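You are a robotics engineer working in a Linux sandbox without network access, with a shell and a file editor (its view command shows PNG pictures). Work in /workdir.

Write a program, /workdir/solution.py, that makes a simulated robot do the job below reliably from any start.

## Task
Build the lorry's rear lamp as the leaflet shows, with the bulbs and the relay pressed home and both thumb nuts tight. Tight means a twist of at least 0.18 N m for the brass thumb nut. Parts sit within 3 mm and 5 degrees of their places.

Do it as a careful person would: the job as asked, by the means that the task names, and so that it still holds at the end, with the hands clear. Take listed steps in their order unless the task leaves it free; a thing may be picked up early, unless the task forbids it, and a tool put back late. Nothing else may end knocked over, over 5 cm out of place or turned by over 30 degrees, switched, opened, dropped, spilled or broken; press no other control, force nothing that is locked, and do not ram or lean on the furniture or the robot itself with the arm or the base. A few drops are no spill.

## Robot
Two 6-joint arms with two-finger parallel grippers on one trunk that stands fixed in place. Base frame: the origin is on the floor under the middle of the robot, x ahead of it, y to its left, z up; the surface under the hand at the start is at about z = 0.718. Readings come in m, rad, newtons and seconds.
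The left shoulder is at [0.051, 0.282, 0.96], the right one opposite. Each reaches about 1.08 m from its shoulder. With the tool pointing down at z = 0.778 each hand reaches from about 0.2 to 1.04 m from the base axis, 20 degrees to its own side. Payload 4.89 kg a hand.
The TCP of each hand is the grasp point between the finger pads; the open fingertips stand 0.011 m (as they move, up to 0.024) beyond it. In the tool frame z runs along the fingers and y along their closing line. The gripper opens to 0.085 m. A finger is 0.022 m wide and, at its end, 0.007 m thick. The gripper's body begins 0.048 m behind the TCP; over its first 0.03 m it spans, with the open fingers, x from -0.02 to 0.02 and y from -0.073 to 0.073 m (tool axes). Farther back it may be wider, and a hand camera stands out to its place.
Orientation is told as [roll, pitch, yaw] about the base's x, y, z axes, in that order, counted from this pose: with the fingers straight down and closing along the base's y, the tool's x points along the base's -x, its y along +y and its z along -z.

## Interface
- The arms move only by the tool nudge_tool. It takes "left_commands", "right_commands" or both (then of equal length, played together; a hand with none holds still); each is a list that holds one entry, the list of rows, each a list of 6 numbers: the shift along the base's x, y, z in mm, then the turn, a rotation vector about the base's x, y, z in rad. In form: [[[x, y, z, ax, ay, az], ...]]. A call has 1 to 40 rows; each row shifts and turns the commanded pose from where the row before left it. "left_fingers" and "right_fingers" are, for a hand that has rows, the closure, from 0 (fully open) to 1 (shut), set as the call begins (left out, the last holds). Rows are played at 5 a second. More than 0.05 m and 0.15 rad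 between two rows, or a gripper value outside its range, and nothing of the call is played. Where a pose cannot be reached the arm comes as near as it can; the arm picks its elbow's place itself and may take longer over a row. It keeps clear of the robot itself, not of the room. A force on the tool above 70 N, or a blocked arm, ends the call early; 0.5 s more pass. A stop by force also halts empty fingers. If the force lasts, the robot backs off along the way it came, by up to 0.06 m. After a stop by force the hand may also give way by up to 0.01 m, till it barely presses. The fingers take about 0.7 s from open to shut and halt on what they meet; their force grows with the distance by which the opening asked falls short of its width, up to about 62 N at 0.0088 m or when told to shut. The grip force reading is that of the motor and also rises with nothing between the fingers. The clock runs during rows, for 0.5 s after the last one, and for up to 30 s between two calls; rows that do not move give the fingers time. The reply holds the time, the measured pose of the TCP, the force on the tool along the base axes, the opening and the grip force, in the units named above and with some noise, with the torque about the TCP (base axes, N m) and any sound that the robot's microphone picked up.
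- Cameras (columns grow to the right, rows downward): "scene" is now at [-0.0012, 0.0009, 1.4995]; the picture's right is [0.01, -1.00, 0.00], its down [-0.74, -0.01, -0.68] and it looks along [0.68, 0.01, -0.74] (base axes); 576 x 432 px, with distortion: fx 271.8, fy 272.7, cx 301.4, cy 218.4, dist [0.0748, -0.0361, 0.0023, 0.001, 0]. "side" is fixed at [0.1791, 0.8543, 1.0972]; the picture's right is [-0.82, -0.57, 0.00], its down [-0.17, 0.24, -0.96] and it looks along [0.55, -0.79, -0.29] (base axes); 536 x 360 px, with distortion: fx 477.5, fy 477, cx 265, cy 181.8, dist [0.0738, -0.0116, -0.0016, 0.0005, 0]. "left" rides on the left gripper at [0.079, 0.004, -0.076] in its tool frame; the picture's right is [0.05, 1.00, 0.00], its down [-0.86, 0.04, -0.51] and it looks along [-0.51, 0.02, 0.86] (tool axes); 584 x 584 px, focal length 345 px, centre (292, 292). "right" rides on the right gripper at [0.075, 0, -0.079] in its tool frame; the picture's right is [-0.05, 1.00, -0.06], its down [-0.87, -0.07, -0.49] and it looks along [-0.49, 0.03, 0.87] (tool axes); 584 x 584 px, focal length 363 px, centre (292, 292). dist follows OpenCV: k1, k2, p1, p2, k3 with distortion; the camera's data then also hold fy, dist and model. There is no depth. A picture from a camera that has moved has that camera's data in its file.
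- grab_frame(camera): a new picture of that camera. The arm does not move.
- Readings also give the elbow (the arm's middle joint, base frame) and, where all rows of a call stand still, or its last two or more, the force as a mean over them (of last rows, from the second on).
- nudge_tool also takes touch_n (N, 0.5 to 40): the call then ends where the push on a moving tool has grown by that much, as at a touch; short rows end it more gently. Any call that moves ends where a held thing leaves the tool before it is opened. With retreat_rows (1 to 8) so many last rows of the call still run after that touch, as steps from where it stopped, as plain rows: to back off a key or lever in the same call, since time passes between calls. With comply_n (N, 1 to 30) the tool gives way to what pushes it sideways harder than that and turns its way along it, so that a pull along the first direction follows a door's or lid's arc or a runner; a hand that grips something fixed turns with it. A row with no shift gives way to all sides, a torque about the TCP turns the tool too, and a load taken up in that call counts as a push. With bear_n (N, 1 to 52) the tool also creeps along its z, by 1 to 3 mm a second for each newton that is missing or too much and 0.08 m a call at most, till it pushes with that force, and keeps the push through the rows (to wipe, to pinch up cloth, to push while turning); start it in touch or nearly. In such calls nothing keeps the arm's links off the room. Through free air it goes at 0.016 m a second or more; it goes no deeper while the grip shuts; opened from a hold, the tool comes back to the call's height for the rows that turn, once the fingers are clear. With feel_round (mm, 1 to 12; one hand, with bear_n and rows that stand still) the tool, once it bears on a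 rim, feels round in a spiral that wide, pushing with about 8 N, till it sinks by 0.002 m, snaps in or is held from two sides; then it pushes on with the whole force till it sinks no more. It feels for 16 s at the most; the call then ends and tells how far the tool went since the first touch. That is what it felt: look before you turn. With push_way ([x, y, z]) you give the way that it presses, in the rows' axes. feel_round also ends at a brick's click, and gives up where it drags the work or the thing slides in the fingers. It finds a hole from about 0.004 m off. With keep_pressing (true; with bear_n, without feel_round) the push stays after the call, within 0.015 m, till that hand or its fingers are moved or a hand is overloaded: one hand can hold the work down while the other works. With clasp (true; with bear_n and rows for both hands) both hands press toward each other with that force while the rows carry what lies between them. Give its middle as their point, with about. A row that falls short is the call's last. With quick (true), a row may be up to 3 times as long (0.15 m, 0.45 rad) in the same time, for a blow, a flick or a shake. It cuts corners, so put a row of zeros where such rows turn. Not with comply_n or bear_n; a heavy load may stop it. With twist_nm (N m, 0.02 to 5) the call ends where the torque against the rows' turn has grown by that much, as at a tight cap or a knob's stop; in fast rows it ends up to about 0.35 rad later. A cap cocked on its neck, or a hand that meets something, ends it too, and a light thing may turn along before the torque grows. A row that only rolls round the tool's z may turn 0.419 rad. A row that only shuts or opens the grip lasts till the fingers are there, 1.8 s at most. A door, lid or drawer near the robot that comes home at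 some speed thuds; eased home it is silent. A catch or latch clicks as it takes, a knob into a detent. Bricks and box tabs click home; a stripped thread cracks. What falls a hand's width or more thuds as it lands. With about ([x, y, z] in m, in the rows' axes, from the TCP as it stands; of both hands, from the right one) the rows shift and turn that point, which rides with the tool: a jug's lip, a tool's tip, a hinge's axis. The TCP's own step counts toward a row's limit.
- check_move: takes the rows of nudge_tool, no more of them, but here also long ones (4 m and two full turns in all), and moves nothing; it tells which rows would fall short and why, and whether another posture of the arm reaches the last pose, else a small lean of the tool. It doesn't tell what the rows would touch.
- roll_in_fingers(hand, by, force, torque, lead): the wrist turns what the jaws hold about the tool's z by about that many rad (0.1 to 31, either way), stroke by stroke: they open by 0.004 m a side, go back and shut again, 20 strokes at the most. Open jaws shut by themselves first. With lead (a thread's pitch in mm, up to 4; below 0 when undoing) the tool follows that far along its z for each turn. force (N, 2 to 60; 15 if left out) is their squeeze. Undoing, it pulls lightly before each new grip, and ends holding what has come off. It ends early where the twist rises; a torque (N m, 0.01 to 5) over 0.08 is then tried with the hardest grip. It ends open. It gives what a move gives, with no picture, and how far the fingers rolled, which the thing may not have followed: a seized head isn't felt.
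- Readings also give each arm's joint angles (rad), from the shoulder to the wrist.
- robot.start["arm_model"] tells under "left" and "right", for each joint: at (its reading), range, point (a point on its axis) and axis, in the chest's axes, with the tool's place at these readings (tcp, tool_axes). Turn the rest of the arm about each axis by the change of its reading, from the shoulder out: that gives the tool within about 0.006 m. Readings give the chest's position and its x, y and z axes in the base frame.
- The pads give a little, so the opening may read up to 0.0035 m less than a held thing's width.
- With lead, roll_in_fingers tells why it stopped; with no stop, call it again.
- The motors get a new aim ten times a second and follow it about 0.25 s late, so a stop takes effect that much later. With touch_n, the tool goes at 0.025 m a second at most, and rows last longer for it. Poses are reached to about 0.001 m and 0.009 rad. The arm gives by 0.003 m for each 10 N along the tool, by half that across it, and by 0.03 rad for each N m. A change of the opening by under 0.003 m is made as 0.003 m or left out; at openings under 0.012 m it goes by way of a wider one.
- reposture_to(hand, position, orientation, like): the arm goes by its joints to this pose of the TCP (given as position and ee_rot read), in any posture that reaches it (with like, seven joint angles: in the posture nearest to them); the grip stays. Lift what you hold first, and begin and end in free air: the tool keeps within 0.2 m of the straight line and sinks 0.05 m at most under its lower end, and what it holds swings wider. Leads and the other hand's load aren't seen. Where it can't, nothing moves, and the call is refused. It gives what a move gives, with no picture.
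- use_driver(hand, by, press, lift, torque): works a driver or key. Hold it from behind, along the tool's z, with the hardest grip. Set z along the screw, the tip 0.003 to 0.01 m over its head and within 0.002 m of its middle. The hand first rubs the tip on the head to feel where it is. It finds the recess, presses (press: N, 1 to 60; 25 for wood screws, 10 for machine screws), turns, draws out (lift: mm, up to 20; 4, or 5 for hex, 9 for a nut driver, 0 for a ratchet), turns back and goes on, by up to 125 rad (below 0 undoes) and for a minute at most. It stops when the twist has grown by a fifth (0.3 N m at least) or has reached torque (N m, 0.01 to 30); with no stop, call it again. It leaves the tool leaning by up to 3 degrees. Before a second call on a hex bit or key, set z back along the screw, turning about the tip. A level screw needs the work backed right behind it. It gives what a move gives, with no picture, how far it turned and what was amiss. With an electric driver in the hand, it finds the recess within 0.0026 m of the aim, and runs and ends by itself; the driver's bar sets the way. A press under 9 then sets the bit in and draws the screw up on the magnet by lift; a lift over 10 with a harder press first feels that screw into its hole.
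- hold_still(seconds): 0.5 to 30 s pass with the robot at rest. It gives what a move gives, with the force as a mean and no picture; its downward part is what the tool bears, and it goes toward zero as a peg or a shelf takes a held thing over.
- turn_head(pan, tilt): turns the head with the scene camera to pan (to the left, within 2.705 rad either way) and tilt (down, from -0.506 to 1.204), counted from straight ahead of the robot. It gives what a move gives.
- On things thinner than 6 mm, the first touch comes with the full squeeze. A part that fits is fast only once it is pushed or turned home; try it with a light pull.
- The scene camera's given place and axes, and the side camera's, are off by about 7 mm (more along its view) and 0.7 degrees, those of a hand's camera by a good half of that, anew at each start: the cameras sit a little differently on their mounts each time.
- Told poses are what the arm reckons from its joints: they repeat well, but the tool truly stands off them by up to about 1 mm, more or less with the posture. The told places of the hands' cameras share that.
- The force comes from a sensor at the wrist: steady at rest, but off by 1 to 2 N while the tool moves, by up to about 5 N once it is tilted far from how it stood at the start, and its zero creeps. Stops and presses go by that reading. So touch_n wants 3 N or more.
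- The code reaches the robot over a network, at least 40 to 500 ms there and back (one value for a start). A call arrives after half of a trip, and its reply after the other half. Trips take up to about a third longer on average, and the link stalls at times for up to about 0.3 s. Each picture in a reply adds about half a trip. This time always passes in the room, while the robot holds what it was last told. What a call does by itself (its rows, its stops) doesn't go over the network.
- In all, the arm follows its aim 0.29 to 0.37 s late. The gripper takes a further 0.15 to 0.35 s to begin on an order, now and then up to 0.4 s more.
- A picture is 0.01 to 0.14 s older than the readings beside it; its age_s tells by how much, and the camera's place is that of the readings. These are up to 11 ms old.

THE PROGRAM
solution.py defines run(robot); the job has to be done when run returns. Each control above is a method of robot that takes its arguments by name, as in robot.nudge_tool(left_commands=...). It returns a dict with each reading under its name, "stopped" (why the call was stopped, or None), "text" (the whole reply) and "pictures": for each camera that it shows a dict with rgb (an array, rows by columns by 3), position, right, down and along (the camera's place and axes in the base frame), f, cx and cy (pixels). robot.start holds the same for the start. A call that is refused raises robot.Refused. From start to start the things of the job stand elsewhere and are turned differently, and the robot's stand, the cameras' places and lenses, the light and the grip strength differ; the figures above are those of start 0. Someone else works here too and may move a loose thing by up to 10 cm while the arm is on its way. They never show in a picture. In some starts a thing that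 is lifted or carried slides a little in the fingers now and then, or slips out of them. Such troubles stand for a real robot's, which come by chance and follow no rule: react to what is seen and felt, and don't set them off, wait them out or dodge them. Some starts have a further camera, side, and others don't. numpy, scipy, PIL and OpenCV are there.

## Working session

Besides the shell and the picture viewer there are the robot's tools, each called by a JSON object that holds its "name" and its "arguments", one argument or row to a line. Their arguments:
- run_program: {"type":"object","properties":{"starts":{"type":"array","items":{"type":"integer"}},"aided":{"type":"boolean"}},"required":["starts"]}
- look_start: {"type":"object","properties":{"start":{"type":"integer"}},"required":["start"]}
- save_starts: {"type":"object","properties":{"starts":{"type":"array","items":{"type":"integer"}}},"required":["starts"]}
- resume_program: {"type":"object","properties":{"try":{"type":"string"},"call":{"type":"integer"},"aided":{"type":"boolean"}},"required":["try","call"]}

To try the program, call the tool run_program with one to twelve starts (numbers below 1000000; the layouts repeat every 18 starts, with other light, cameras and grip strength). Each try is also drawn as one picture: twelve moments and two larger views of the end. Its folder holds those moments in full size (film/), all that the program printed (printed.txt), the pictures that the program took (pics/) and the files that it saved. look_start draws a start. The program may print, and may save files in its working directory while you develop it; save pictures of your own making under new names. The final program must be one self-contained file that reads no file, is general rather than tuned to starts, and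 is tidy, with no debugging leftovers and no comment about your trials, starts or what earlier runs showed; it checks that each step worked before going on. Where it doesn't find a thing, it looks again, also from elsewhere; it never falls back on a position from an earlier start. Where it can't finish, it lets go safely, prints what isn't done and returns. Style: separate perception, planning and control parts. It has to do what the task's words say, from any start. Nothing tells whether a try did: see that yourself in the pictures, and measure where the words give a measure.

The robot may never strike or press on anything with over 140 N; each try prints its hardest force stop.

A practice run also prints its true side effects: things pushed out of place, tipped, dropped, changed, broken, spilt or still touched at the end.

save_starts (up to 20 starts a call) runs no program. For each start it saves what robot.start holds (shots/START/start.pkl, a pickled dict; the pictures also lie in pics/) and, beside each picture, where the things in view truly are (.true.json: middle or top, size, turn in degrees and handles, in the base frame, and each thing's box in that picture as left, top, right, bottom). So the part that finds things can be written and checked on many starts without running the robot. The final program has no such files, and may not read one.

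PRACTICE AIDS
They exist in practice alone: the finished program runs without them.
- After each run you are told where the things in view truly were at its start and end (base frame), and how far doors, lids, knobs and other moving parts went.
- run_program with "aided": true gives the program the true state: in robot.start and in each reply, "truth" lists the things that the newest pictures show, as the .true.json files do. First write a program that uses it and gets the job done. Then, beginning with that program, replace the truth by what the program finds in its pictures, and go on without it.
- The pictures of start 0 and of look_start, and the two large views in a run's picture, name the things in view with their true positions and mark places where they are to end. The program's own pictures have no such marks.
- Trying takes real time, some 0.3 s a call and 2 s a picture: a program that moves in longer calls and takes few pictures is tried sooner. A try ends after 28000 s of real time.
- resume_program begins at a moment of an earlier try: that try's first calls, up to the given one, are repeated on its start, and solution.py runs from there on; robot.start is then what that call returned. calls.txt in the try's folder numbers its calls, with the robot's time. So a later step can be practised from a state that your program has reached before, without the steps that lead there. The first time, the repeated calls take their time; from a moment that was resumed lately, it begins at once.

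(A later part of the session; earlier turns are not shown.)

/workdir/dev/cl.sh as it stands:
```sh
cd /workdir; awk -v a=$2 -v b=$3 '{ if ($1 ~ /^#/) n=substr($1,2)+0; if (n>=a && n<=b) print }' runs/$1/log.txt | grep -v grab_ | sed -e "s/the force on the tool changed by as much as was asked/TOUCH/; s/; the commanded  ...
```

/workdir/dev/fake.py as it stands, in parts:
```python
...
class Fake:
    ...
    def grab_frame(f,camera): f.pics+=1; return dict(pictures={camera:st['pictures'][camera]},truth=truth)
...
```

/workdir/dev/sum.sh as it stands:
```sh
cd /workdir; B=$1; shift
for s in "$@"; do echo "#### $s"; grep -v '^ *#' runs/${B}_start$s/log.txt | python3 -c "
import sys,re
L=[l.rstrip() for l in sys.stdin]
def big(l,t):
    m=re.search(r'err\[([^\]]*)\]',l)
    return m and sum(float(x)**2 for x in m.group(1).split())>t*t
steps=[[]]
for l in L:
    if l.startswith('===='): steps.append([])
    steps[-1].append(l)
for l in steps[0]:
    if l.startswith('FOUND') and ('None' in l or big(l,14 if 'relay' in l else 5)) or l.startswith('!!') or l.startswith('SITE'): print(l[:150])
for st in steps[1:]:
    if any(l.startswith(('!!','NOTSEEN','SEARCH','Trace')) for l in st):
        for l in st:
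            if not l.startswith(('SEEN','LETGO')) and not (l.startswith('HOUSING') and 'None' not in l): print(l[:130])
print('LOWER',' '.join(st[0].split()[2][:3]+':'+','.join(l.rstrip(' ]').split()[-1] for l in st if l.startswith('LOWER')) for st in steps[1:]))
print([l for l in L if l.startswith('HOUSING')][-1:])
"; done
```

View /workdir/pics/m.png

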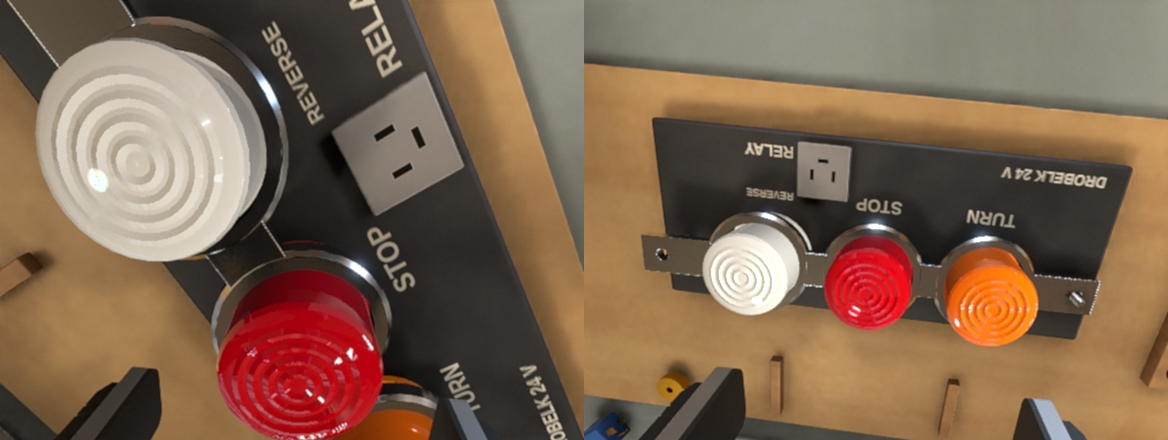

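{"name": "run_program", "arguments": {
  "starts": [200,205],
  "aided": true
}}

```text
start 200: the program ran to its end; ended at 1358 s after 613 calls; force stops 0; side effects: none; picture: runs/020_start200/film.png
truly, at the start (base frame, m): lamp reflector middle [0.827, 0.376, 0.725], turned 173.0 degrees; amber lamp lens middle [0.849, -0.431, 0.748], turned -146.0 degrees; lamp reflector middle [0.658, 0.092, 0.725], turned -43.0 degrees; red lamp lens middle [0.758, -0.393, 0.748], turned 86.0 degrees; lamp reflector middle [0.964, 0.226, 0.734], turned -171.0 degrees; white lamp lens middle [0.644, -0.295, 0.744], turned -4.0 degrees; chrome lamp bezel middle [0.931, -0.06, 0.736], turned 81.0 degrees; lamp bulb middle [0.872, 0.14, 0.731], turned 119.0 degrees; lamp bulb middle [0.9, 0.263, 0.731], turned -56.0 degrees; lamp bulb middle [0.817, 0.135, 0.731], turned 170.0 degrees; brass thumb nut middle [0.936, -0.258, 0.728], turned -68.0 degrees; brass thumb nut middle [1.015, -0.355, 0.719], turned -147.0 degrees; flasher relay middle [0.822, -0.262, 0.735], turned -127.0 degrees; rear lamp housing middle [0.78, -0.062, 0.742], turned -93.0 degrees; teal bike shorts middle [0.769, -0.633, 0.745], its own corners (two of the hem, then the upper outer ends) [[0.722, -0.621, 0.713], [0.723, -0.739, 0.713], [0.831, -0.758, 0.716], [0.863, -0.61, 0.715]], the middle of its top edge [0.787, -0.711, 0.713], 19% lying open; lamp kit board middle [0.834, -0.064, 0.724], turned -93.0 degrees
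truly, at the end (base frame, m): lamp reflector middle [0.803, -0.062, 0.749], turned 104.0 degrees; amber lamp lens middle [0.807, 0.017, 0.764], turned -111.0 degrees; lamp reflector middle [0.8, -0.142, 0.749], turned -2.0 degrees; red lamp lens middle [0.803, -0.062, 0.764], turned 144.0 degrees; lamp reflector middle [0.807, 0.017, 0.749], turned 166.0 degrees; white lamp lens middle [0.8, -0.141, 0.764], turned 43.0 degrees; chrome lamp bezel middle [0.803, -0.063, 0.746], turned 87.0 degrees; lamp bulb middle [0.803, -0.063, 0.76], turned 147.0 degrees; lamp bulb middle [0.807, 0.017, 0.76], turned 43.0 degrees; lamp bulb middle [0.8, -0.142, 0.76], turned 142.0 degrees; brass thumb nut middle [0.81, 0.082, 0.758], turned -70.0 degrees; brass thumb nut middle [0.797, -0.208, 0.758], turned 163.0 degrees; flasher relay middle [0.736, -0.1, 0.754], turned -93.0 degrees; teal bike shorts middle [0.769, -0.633, 0.745], its own corners (two of the hem, then the upper outer ends) [[0.722, -0.621, 0.713], [0.723, -0.739, 0.713], [0.831, -0.758, 0.716], [0.863, -0.61, 0.715]], the middle of its top edge [0.787, -0.711, 0.713], 19% lying open
truly, parts that move: brown carton left bottom flap turns from 90 (shut) to 0 (open) degrees: 0 at the start, 0 to 0 on the way, 0 at the end; brown carton back wall turns from 90 (shut) to 0 (open) degrees: 178 at the start, 178 to 178 on the way, 178 at the end
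The lamp is built.

start 205: the program ran to its end; ended at 1451 s after 590 calls; force stops 0; side effects: none; picture: runs/020_start205/film.png
truly, at the start (base frame, m): lamp reflector middle [0.665, 0.425, 0.73], turned 94.0 degrees; amber lamp lens middle [0.627, -0.394, 0.752], turned 62.0 degrees; lamp reflector middle [0.529, 0.196, 0.73], turned 144.0 degrees; red lamp lens middle [0.779, -0.408, 0.751], turned -81.0 degrees; lamp reflector middle [0.756, 0.444, 0.73], turned -140.0 degrees; white lamp lens middle [0.608, -0.216, 0.754], turned 11.0 degrees; chrome lamp bezel middle [0.846, -0.019, 0.741], turned 109.0 degrees; lamp bulb middle [0.8, 0.303, 0.737], turned -7.0 degrees; lamp bulb middle [0.662, 0.189, 0.737], turned 176.0 degrees; lamp bulb middle [0.882, 0.407, 0.728], turned -39.0 degrees; brass thumb nut middle [0.963, -0.405, 0.725], turned -9.0 degrees; brass thumb nut middle [0.852, -0.183, 0.734], turned -159.0 degrees; flasher relay middle [0.924, -0.267, 0.731], turned 120.0 degrees; rear lamp housing middle [0.691, -0.001, 0.747], turned -92.0 degrees; lamp kit board middle [0.744, -0.002, 0.73], turned -92.0 degrees
truly, at the end (base frame, m): lamp reflector middle [0.711, -0.081, 0.755], turned 27.0 degrees; amber lamp lens middle [0.717, 0.076, 0.77], turned 167.0 degrees; lamp reflector middle [0.718, 0.077, 0.755], turned 123.0 degrees; red lamp lens middle [0.714, -0.002, 0.77], turned -80.0 degrees; lamp reflector middle [0.714, -0.003, 0.755], turned 168.0 degrees; white lamp lens middle [0.71, -0.081, 0.77], turned 50.0 degrees; chrome lamp bezel middle [0.715, -0.003, 0.751], turned 87.0 degrees; lamp bulb middle [0.718, 0.076, 0.766], turned 30.0 degrees; lamp bulb middle [0.714, -0.003, 0.766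], turned 150.0 degrees; lamp bulb middle [0.711, -0.082, 0.766], turned 57.0 degrees; brass thumb nut middle [0.72, 0.141, 0.763], turned -30.0 degrees; brass thumb nut middle [0.708, -0.147, 0.763], turned 138.0 degrees; flasher relay middle [0.924, -0.267, 0.731], turned 120.0 degrees; teal bike shorts middle [0.686, -0.572, 0.75], its own corners (two of the hem, then the upper outer ends) [[0.639, -0.56, 0.719], [0.641, -0.678, 0.719], [0.75, -0.696, 0.722], [0.78, -0.547, 0.72]], the middle of its top edge [0.705, -0.649, 0.719], 19% lying open
Stopped: a relay did not get to its seat: no grip has room.
Not done: relay.
```

```bash
cd /workdir; sh dev/sum.sh 020 205 200 | cut -c1-130 | awk '!s[substr($0,1,6) substr($0,14,30)]++' | head -40; grep -v '^ *#' runs/020_start200/log.txt | sed -n '/STEP bulb/,/STEP lens/p' | grep -v '^SEEN\|^HOUS' | cut -c1-120
```

```text
#### 205
SITE [691.42  -1.1  741.35] -91.87508397005006 0.9865194584593331 [array([-0.01,  0.61, -0.77]), array([0., 0., 0.])]
==== STEP relay  #504 t1239
EXAMINE #508 relay at[262. 245.4 -10. ] t90 err[ 0.9 -0.4 0.5] T90 s0.51
PLAN relay None
EXAMINE #515 relay at[262.2 245.6 -10. ] t90 err[ 1.1 -0.5 0.5] T90 s0.54
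EXAMINE #522 relay at[261.8 245.4 -10. ] t90 err[ 0.9 -0.2 0.5] T90 s0.51
EXAMINE #536 relay at[261.9 245.4 -10. ] t90 err[ 1. -0.3 0.5] T90 s0.55
EXAMINE #550 relay at[262. 245.6 -10. ] t90 err[ 1.1 -0.4 0.5] T90 s0.73
EXAMINE #557 relay at[262.1 245.6 -10. ] t90 err[ 1.1 -0.4 0.5] T90 s0.55
EXAMINE #571 relay at[261.9 245.5 -10. ] t90 err[ 1. -0.3 0.5] T90 s0.70
EXAMINE #578 relay at[262.1 245.5 -10. ] t90 err[ 1.1 -0.5 0.5] T90 s0.55
EXAMINE #585 relay at[262.1 245.4 -10. ] t90 err[ 0.9 -0.4 0.5] T90 s0.51
!! bring Trouble a relay did not get to its seat: no grip has room #588
!! do_step Trouble a relay did not get to its seat: no grip has room #588
END
LOWER ref:0.7 ref:0.8 ref:1.1 bul:-0.7 bul:0.1 bul:-0.,-0.2 len:1. len:0.8 len:1. bez:-1.6 thu:0.7 thu:0.9 rel:
['HOUSING #588 [1.3 0.3] -0.49 s0.80 [ 0.9 -0.4]']
SITE [779.77 -62.16 736.04] -92.55895115106213 0.9920028182654822 [array([ 0.19, -0.15,  0.67]), array([0., 0., 0.])]
==== STEP bezel  #395 t619
EXAMINE #399 bezel at[ -9.1 151.8 -0.3] t0 err[-0.4 0.1 -0.2] T0 s0.42
PLAN bezel R c1.7 tilt20/20 w71 op85/85 seat
INHAND #409 at[ 0.3 23.8 77.3] t0 err[-0.7 -0.6 -0.2] T1
LOWER #420 [-0.7  1.9 27.9]
NOTSEEN #427 bezel at[ 0.1 24. 9. ] t0 err[-0.5 -0.3 -1. ] T0 s0.00 [0.1 0.3 0.2]
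EXAMINE #431 bezel at[-0.2 24.1 9. ] t0 err[-0.3 -0. -1. ] T0 s0.41
LOWER ref:0.8 ref:1.3 ref:0.3 bul:2.3 bul:-0.8,0.2 bul:0.,0.7 len:1.1 len:1. len:1. bez:27.9 thu:1.2 thu:1.3 rel:17.9,-0.1,1.9
['HOUSING #612 [-0.3 -0.9] 0.11 s0.68 [-0.2  0.2]']
==== STEP bulb  #154 t248
EXAMINE #159 bulb at[-332.5 106.1 -4.3] t80 err[-0.3 -0.4 0.8] T80 s0.31
PLAN bulb L c3.3 tilt45/35 w25 op41/41 seat
INHAND #167 at[-81.1 22.4 59.4] t0 err[-0.5 0.2 1. ] T1
LOWER #172 [0.2 0.3 2.3]
==== STEP bulb  #198 t313
EXAMINE #202 bulb at[-207.1 83.3 -4.3] t80 err[-0.5 -0.6 0.8] T80 s0.42
PLAN bulb L c3.2 tilt0/0 w15 op21/31 [-219. -243.  -17.]
INHAND #215 at[-219.8 -220.3 12.5] t80 err[-0.8 -0.6 -0.6] T80
LOWER #220 [ 0.1  0.2 -0.8]
EXAMINE #228 bulb at[-219.6 -219.9 -13.3] t80 err[-0.4 0.2 0.9] T80 s0.29
PLAN bulb L c3.3 tilt45/35 w25 op41/41 seat
INHAND #236 at[ 0.2 24.3 58.9] t0 err[-0.2 -0.4 0.4] T2
LOWER #239 [ 0.6 -0.6  0.2]
==== STEP bulb  #265 t410
EXAMINE #269 bulb at[-200.3 28.8 -4.3] t80 err[-0.8 0. 0.8] T80 s0.42
PLAN bulb L c3.3 tilt0/0 w47 op57/63 [-195. -233.  -17.]
INHAND #276 at[-212.4 -216.6 12.6] t80 err[1.6 1. 0.5] T81
LOWER #278 [0.2 0.1 0. ]
EXAMINE #286 bulb at[-211.2 -217.2 -13.3] t80 err[-0.2 -0.3 -0.1] T81 s0.34
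PLAN bulb L c3.5 tilt45/35 w25 op41/41 seat
INHAND #297 at[80.2 23.7 58.5] t0 err[-0.3 -0.7 1.1] T1
LOWER #299 [ 0.1 -0.1  0.7]
==== STEP lens amber #323 t507
```

```bash
cd /workdir && python3 - <<'EOF'
import cv2,numpy as np,glob
P='/workdir/runs/019_start200/pics/'
ims=[]
for n in ('297','320','322','324','347','351'):
    im=cv2.resize(cv2.imread(glob.glob(P+n+'_*.png')[0])[:440],None,fx=.75,fy=.75,interpolation=cv2.INTER_AREA); cv2.putText(im,n,(4,16),0,.6,(0,255,255),2); ims.append(im)
cv2.imwrite('/workdir/pics/m.png',np.vstack([np.hstack(ims[:3]),np.hstack(ims[3:])]))
EOF
grep -n grab runs/019_start200/calls.txt | awk '{printf "%s ",$1}' | sed 's/[0-9]*://g' | cut -c150-420
```

```text
127 129 131 137 150 152 155 157 162 177 179 195 197 199 201 203 217 219 224 238 240 259 261 263 265 270 282 284 286 307 310 312 314 327 329 346 348 350 352 355 367 369 371 373 378 393 395 397 399 404 417 419 421 423 425 451 453 455 457 459 461 463 476 478 496 498 500 502
```

View /workdir/pics/m.png

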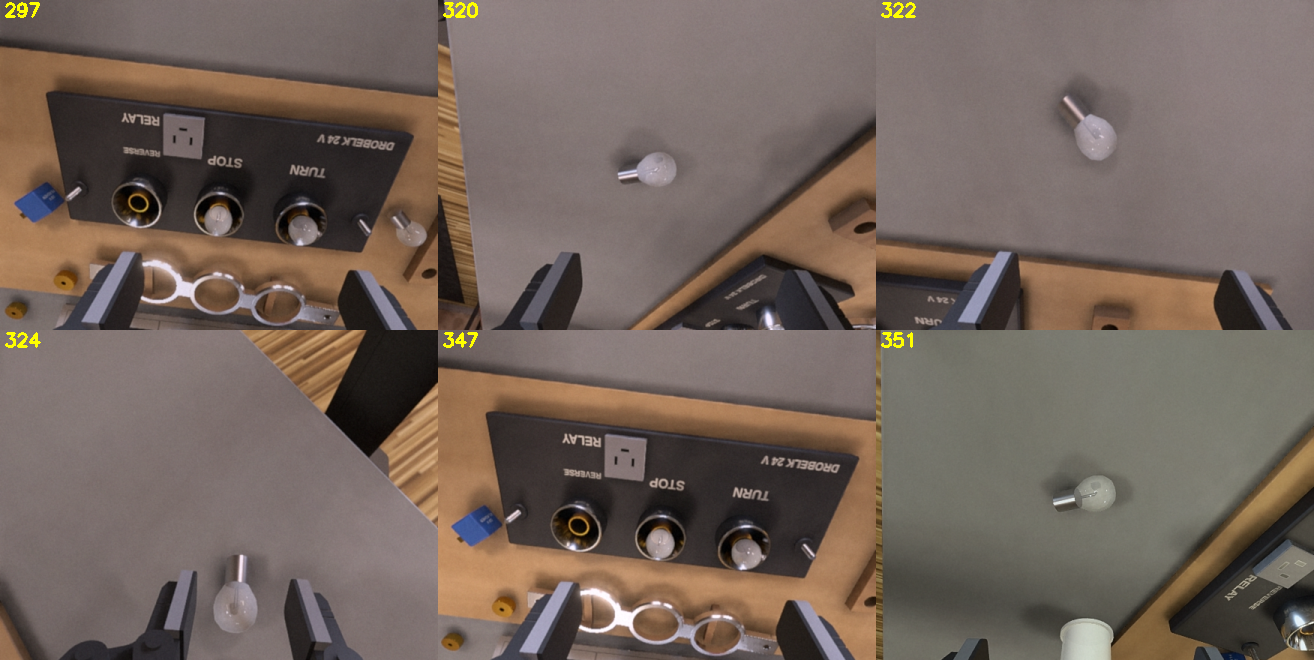

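```bash
cd /workdir && sed -n 286,307p runs/019_start200/calls.txt | awk '{printf "%s:%.1f ",$1,$2-p; p=$2}'; echo; sh dev/cl.sh 020_start200 288 303 200; cat > solution.py <<'EOF'
def run(robot):
    s = robot.start
    print({k: s[k] for k in s if k.startswith("left") or k in ("stopped", "heard", "time")})
    robot.grab_frame(camera="left")
EOF
```

```text
286:454.7 287:2.3 288:1.6 289:0.9 290:6.4 291:1.1 292:1.0 293:1.0 294:1.0 295:1.9 296:13.2 297:2.2 298:17.2 299:1.1 300:1.8 301:6.5 302:3.6 303:1.5 304:0.8 305:1.6 306:3.0 307:0.1 
#288 2rows l t454 p[586.3 171.6 776.8] r[-0.1 45. 48.1] F[0.5 0.3 1.1] T[ 0.07 0.01 -0.04] op41.6 g0
SEEN #289 bulb at[-211.2 -217.2 -13.3] t80 err[-0.2 -0.3 -0.1] T81 s0.56 [-0.2 -0.5  0. ]
#290 {touch_n: 5} 8rows l t456 p[586.4 171.6 740.4] r[ 0. 45. 48.1] F[-0.1 0.1 1.3] T[ 0.09 -0.08 0. ] op41.6 g0
#291 2rows l t457 p[586.5 171.6 739.5] r[ 0. 45. 48.1] F[-0.1 0.3 1.8] T[ 0.12 -0.11 -0.01] op41.6 g0
#292 2rows l t458 p[586.2 170.6 740.4] r[-0.1 45. 48.1] F[-0.1 0.3 0.8] T[ 0.04 -0.04 -0.01] op41.6 g0
#293 2rows l t459 p[586.6 171.6 739.3] r[ 0. 45. 47.6] F[ 0.1 -0.1 0.9] T[ 0.1 -0.02 -0.05] op41.6 g0
#294 {f: 0.765} 2rows l t461 p[586.5 171.6 739.5] r[ 0. 45. 47.6] F[0. 0.3 0.7] T[ 0.05 -0.02 -0.02] op24.8 g32
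#295 1rows l t462 p[586.5 171.6 739.5] r[ 0. 45. 47.6] F[0.1 0.4 0.7] T[ 0.03 -0.02 -0.01] op24.8 g32
#296 30rows l t468 p[ 786.4 -139.1 815.7] r[ 0.6 -34.9 -15.3] F[ 0.1 -0.3 -0.9] T[ 0.08 -0.09 0.03] op24.8 g32
INHAND #297 at[80.2 23.7 58.5] t0 err[-0.3 -0.7 1.1] T1
#298 {touch_n: 5} 2rows l t469 p[ 786.6 -139.1 807.8] r[ 0.6 -34.9 -15.3] F[ 0.8 -0.2 -0.4] T[0.07 0.01 0.01] op24.8 g32
#299 {touch_n: 5} 11rows l t472 p[ 786.9 -139.3 784.1] r[ 0.6 -34.9 -15.3] F[ 1.2 -0.4 0.2] T[0.07 0. 0. ] op24.8 g32 @ 11 : TOUCH
LOWER #299 [ 0.1 -0.1  0.7]
#300 2rows l t473 p[ 787. -139.1 790.8] r[ 0.6 -34.9 -15.3] F[ 0.8 0.3 -1.6] T[ 0. -0.07 -0.04] op24.8 g32
#301 {f: 0.518} 2rows l t474 p[ 787. -139.1 790.9] r[ 0.6 -34.9 -15.3] F[ 0.5 0.6 -1.5] T[-0.04 -0.1 -0.07] op41.2 g0
#302 1rows l t475 p[ 787. -139.1 790.8] r[ 0.6 -34.9 -15.3] F[ 0.6 0.4 -1.4] T[-0.01 -0.08 -0.06] op41.2 g0
#303 4rows l t477 p[ 786.9 -139.1 826.1] r[ 0.6 -34.9 -15.3] F[ 0.5 -0.2 -1.3] T[ 0.07 -0.08 0. ] op41.2 g0
```

```bash
cd /workdir && cat > solution.py <<'EOF'
def run(robot):
    s = robot.start
    print({k[5:]: s[k] for k in s if k.startswith("left") and "joint" not in k and "elbow" not in k}, s.get("stopped"), s.get("heard"), s["text"][:260])
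    print([(t["name"][-7:], t["centre"], t["tilt"]) for t in robot.grab_frame(camera="left")["truth"] if "bulb" in t["name"] or "housing" in t["name"] or "refl" in t["name"]])
EOF
```

```text
(no output)
```

{"name": "resume_program", "arguments": {
  "try": "019_start200",
  "call": 296,
  "aided": true
}}

```text
start 200: the program ran to its end; ended at 485 s after 1 calls; force stops 1, the hardest at 182 N; side effects: rear bulb2 is still touched; picture: runs/021_start200/film.png
truly, at the start (base frame, m): lamp reflector middle [0.827, 0.376, 0.725], turned 173.0 degrees; amber lamp lens middle [0.849, -0.431, 0.748], turned -146.0 degrees; lamp reflector middle [0.658, 0.092, 0.725], turned -43.0 degrees; red lamp lens middle [0.758, -0.393, 0.748], turned 86.0 degrees; lamp reflector middle [0.964, 0.226, 0.734], turned -171.0 degrees; white lamp lens middle [0.644, -0.295, 0.744], turned -4.0 degrees; chrome lamp bezel middle [0.931, -0.06, 0.736], turned 81.0 degrees; lamp bulb middle [0.872, 0.14, 0.731], turned 119.0 degrees; lamp bulb middle [0.9, 0.263, 0.731], turned -56.0 degrees; lamp bulb middle [0.817, 0.135, 0.731], turned 170.0 degrees; brass thumb nut middle [0.936, -0.258, 0.728], turned -68.0 degrees; brass thumb nut middle [1.015, -0.355, 0.719], turned -147.0 degrees; flasher relay middle [0.822, -0.262, 0.735], turned -127.0 degrees; rear lamp housing middle [0.78, -0.062, 0.742], turned -93.0 degrees; teal bike shorts middle [0.769, -0.633, 0.745], its own corners (two of the hem, then the upper outer ends) [[0.722, -0.621, 0.713], [0.723, -0.739, 0.713], [0.831, -0.758, 0.716], [0.863, -0.61, 0.715]], the middle of its top edge [0.787, -0.711, 0.713], 19% lying open; lamp kit board middle [0.834, -0.064, 0.724], turned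 -93.0 degrees
truly, at the end (base frame, m): lamp reflector middle [0.795, -0.059, 0.749], turned 110.0 degrees; amber lamp lens middle [0.84, -0.427, 0.748], turned -146.0 degrees; lamp reflector middle [0.792, -0.139, 0.749], turned -25.0 degrees; red lamp lens middle [0.75, -0.389, 0.748], turned 86.0 degrees; lamp reflector middle [0.799, 0.02, 0.749], turned 158.0 degrees; white lamp lens middle [0.635, -0.291, 0.74], turned -3.0 degrees; chrome lamp bezel middle [0.927, -0.058, 0.736], turned 81.0 degrees; lamp bulb middle [0.795, -0.059, 0.76], turned 145.0 degrees; lamp bulb middle [0.799, 0.02, 0.76], turned 42.0 degrees; lamp bulb middle [0.804, -0.146, 0.792], turned 151.0 degrees; brass thumb nut middle [0.928, -0.254, 0.728], turned -69.0 degrees; brass thumb nut middle [1.015, -0.355, 0.719], turned -147.0 degrees; flasher relay middle [0.814, -0.259, 0.735], turned -128.0 degrees; rear lamp housing middle [0.772, -0.058, 0.742], turned -93.0 degrees; lamp kit board middle [0.827, -0.061, 0.724], turned -93.0 degrees; lamp leaflet middle [1.103, -0.076, 0.844], turned -93.0 degrees
truly, parts that move: brown carton left bottom flap turns from 90 (shut) to 0 (open) degrees: 0 at the start, 0 to 0 on the way, 0 at the end
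{'position': [0.7997, -0.1462, 0.8097], 'ee_rot': [-0.075, -0.66, -0.15], 'wrist_force': [0.4, -0.2, -0.6], 'mean force': [0.83, 0.94, 6.48], 'wrist_torque': [0.07, -0.05, 0.0], 'opening': 0.0245, 'gripper_force': 28.2} stopped in row 2 (left hand): the force on the tool passed its limit at 182 N (the readings are from after the stop); the commanded pose is now the measured one None time: 485.1
left_position: [0.7997, -0.1462, 0.8097]
left_ee_rot: [-0.075, -0.66, -0.15]
left_wrist_force: [0.4, -0.2, -0.6]
left_mean force: [0.83, 0.94, 6.48]
left_wrist_torque: [0.07, -0.05, 0.0]
left_opening: 0.0245
left_gripper_force: 28.2
left_joint angl
[('flector', [0.795, -0.059, 0.749], 0), ('flector', [0.792, -0.139, 0.749], 0), ('flector', [0.799, 0.02, 0.749], 0), ('mp bulb', [0.795, -0.059, 0.76], 0), ('mp bulb', [0.799, 0.02, 0.76], 0), ('mp bulb', [0.803, -0.146, 0.792], 10), ('housing', [0.772, -0.058, 0.742], 0)]
```

{"name": "resume_program", "arguments": {
  "try": "019_start200",
  "call": 295,
  "aided": true
}}

```text
start 200: the program ran to its end; ended at 472 s after 1 calls; force stops 0; side effects: rear bulb2 is still touched; picture: runs/022_start200/film.png
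truly, at the start (base frame, m): lamp reflector middle [0.827, 0.376, 0.725], turned 173.0 degrees; amber lamp lens middle [0.849, -0.431, 0.748], turned -146.0 degrees; lamp reflector middle [0.658, 0.092, 0.725], turned -43.0 degrees; red lamp lens middle [0.758, -0.393, 0.748], turned 86.0 degrees; lamp reflector middle [0.964, 0.226, 0.734], turned -171.0 degrees; white lamp lens middle [0.644, -0.295, 0.744], turned -4.0 degrees; chrome lamp bezel middle [0.931, -0.06, 0.736], turned 81.0 degrees; lamp bulb middle [0.872, 0.14, 0.731], turned 119.0 degrees; lamp bulb middle [0.9, 0.263, 0.731], turned -56.0 degrees; lamp bulb middle [0.817, 0.135, 0.731], turned 170.0 degrees; brass thumb nut middle [0.936, -0.258, 0.728], turned -68.0 degrees; brass thumb nut middle [1.015, -0.355, 0.719], turned -147.0 degrees; flasher relay middle [0.822, -0.262, 0.735], turned -127.0 degrees; rear lamp housing middle [0.78, -0.062, 0.742], turned -93.0 degrees; teal bike shorts middle [0.769, -0.633, 0.745], its own corners (two of the hem, then the upper outer ends) [[0.722, -0.621, 0.713], [0.723, -0.739, 0.713], [0.831, -0.758, 0.716], [0.863, -0.61, 0.715]], the middle of its top edge [0.787, -0.711, 0.713], 19% lying open; lamp kit board middle [0.834, -0.064, 0.724], turned -93.0 degrees
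truly, at the end (base frame, m): lamp reflector middle [0.804, -0.063, 0.749], turned 109.0 degrees; amber lamp lens middle [0.849, -0.431, 0.748], turned -146.0 degrees; lamp reflector middle [0.8, -0.142, 0.749], turned -28.0 degrees; red lamp lens middle [0.758, -0.393, 0.748], turned 86.0 degrees; lamp reflector middle [0.807, 0.017, 0.749], turned 158.0 degrees; white lamp lens middle [0.644, -0.295, 0.744], turned -4.0 degrees; chrome lamp bezel middle [0.931, -0.06, 0.736], turned 81.0 degrees; lamp bulb middle [0.804, -0.063, 0.76], turned 145.0 degrees; lamp bulb middle [0.808, 0.016, 0.76], turned 42.0 degrees; lamp bulb middle [0.801, -0.143, 0.775], turned 148.0 degrees; brass thumb nut middle [0.936, -0.258, 0.728], turned -68.0 degrees; brass thumb nut middle [1.015, -0.355, 0.719], turned -147.0 degrees; flasher relay middle [0.822, -0.262, 0.735], turned -130.0 degrees; rear lamp housing middle [0.78, -0.062, 0.742], turned -93.0 degrees; lamp kit board middle [0.834, -0.064, 0.724], turned -93.0 degrees; lamp leaflet middle [1.103, -0.076, 0.844], turned -93.0 degrees
truly, parts that move: brown carton left bottom flap turns from 90 (shut) to 0 (open) degrees: 0 at the start, 0 to 0 on the way, 0 at the end
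{'position': [0.7864, -0.1393, 0.7966], 'ee_rot': [-0.001, -0.611, -0.265], 'wrist_force': [0.4, -0.2, -0.4], 'wrist_torque': [0.06, 0.0, -0.01], 'opening': 0.0248, 'gripper_force': 29.9} stopped in row 7 (left hand): the force on the tool changed by as much as was asked; the commanded pose now lies on the row's line, as far along as the tool got None time: 471.9
left_position: [0.7864, -0.1393, 0.7966]
left_ee_rot: [-0.001, -0.611, -0.265]
left_wrist_force: [0.4, -0.2, -0.4]
left_wrist_torque: [0.06, 0.0, -0.01]
left_opening: 0.0248
left_gripper_force: 29.9
left_joint angles: [0.552, 1.073, 0.0, 1.105, 2.7
[('flector', [0.804, -0.063, 0.749], 0), ('flector', [0.8, -0.142, 0.749], 0), ('flector', [0.807, 0.017, 0.749], 0), ('mp bulb', [0.804, -0.063, 0.76], 0), ('mp bulb', [0.808, 0.016, 0.76], 0), ('mp bulb', [0.801, -0.143, 0.775], 2), ('housing', [0.78, -0.062, 0.742], 0)]
```

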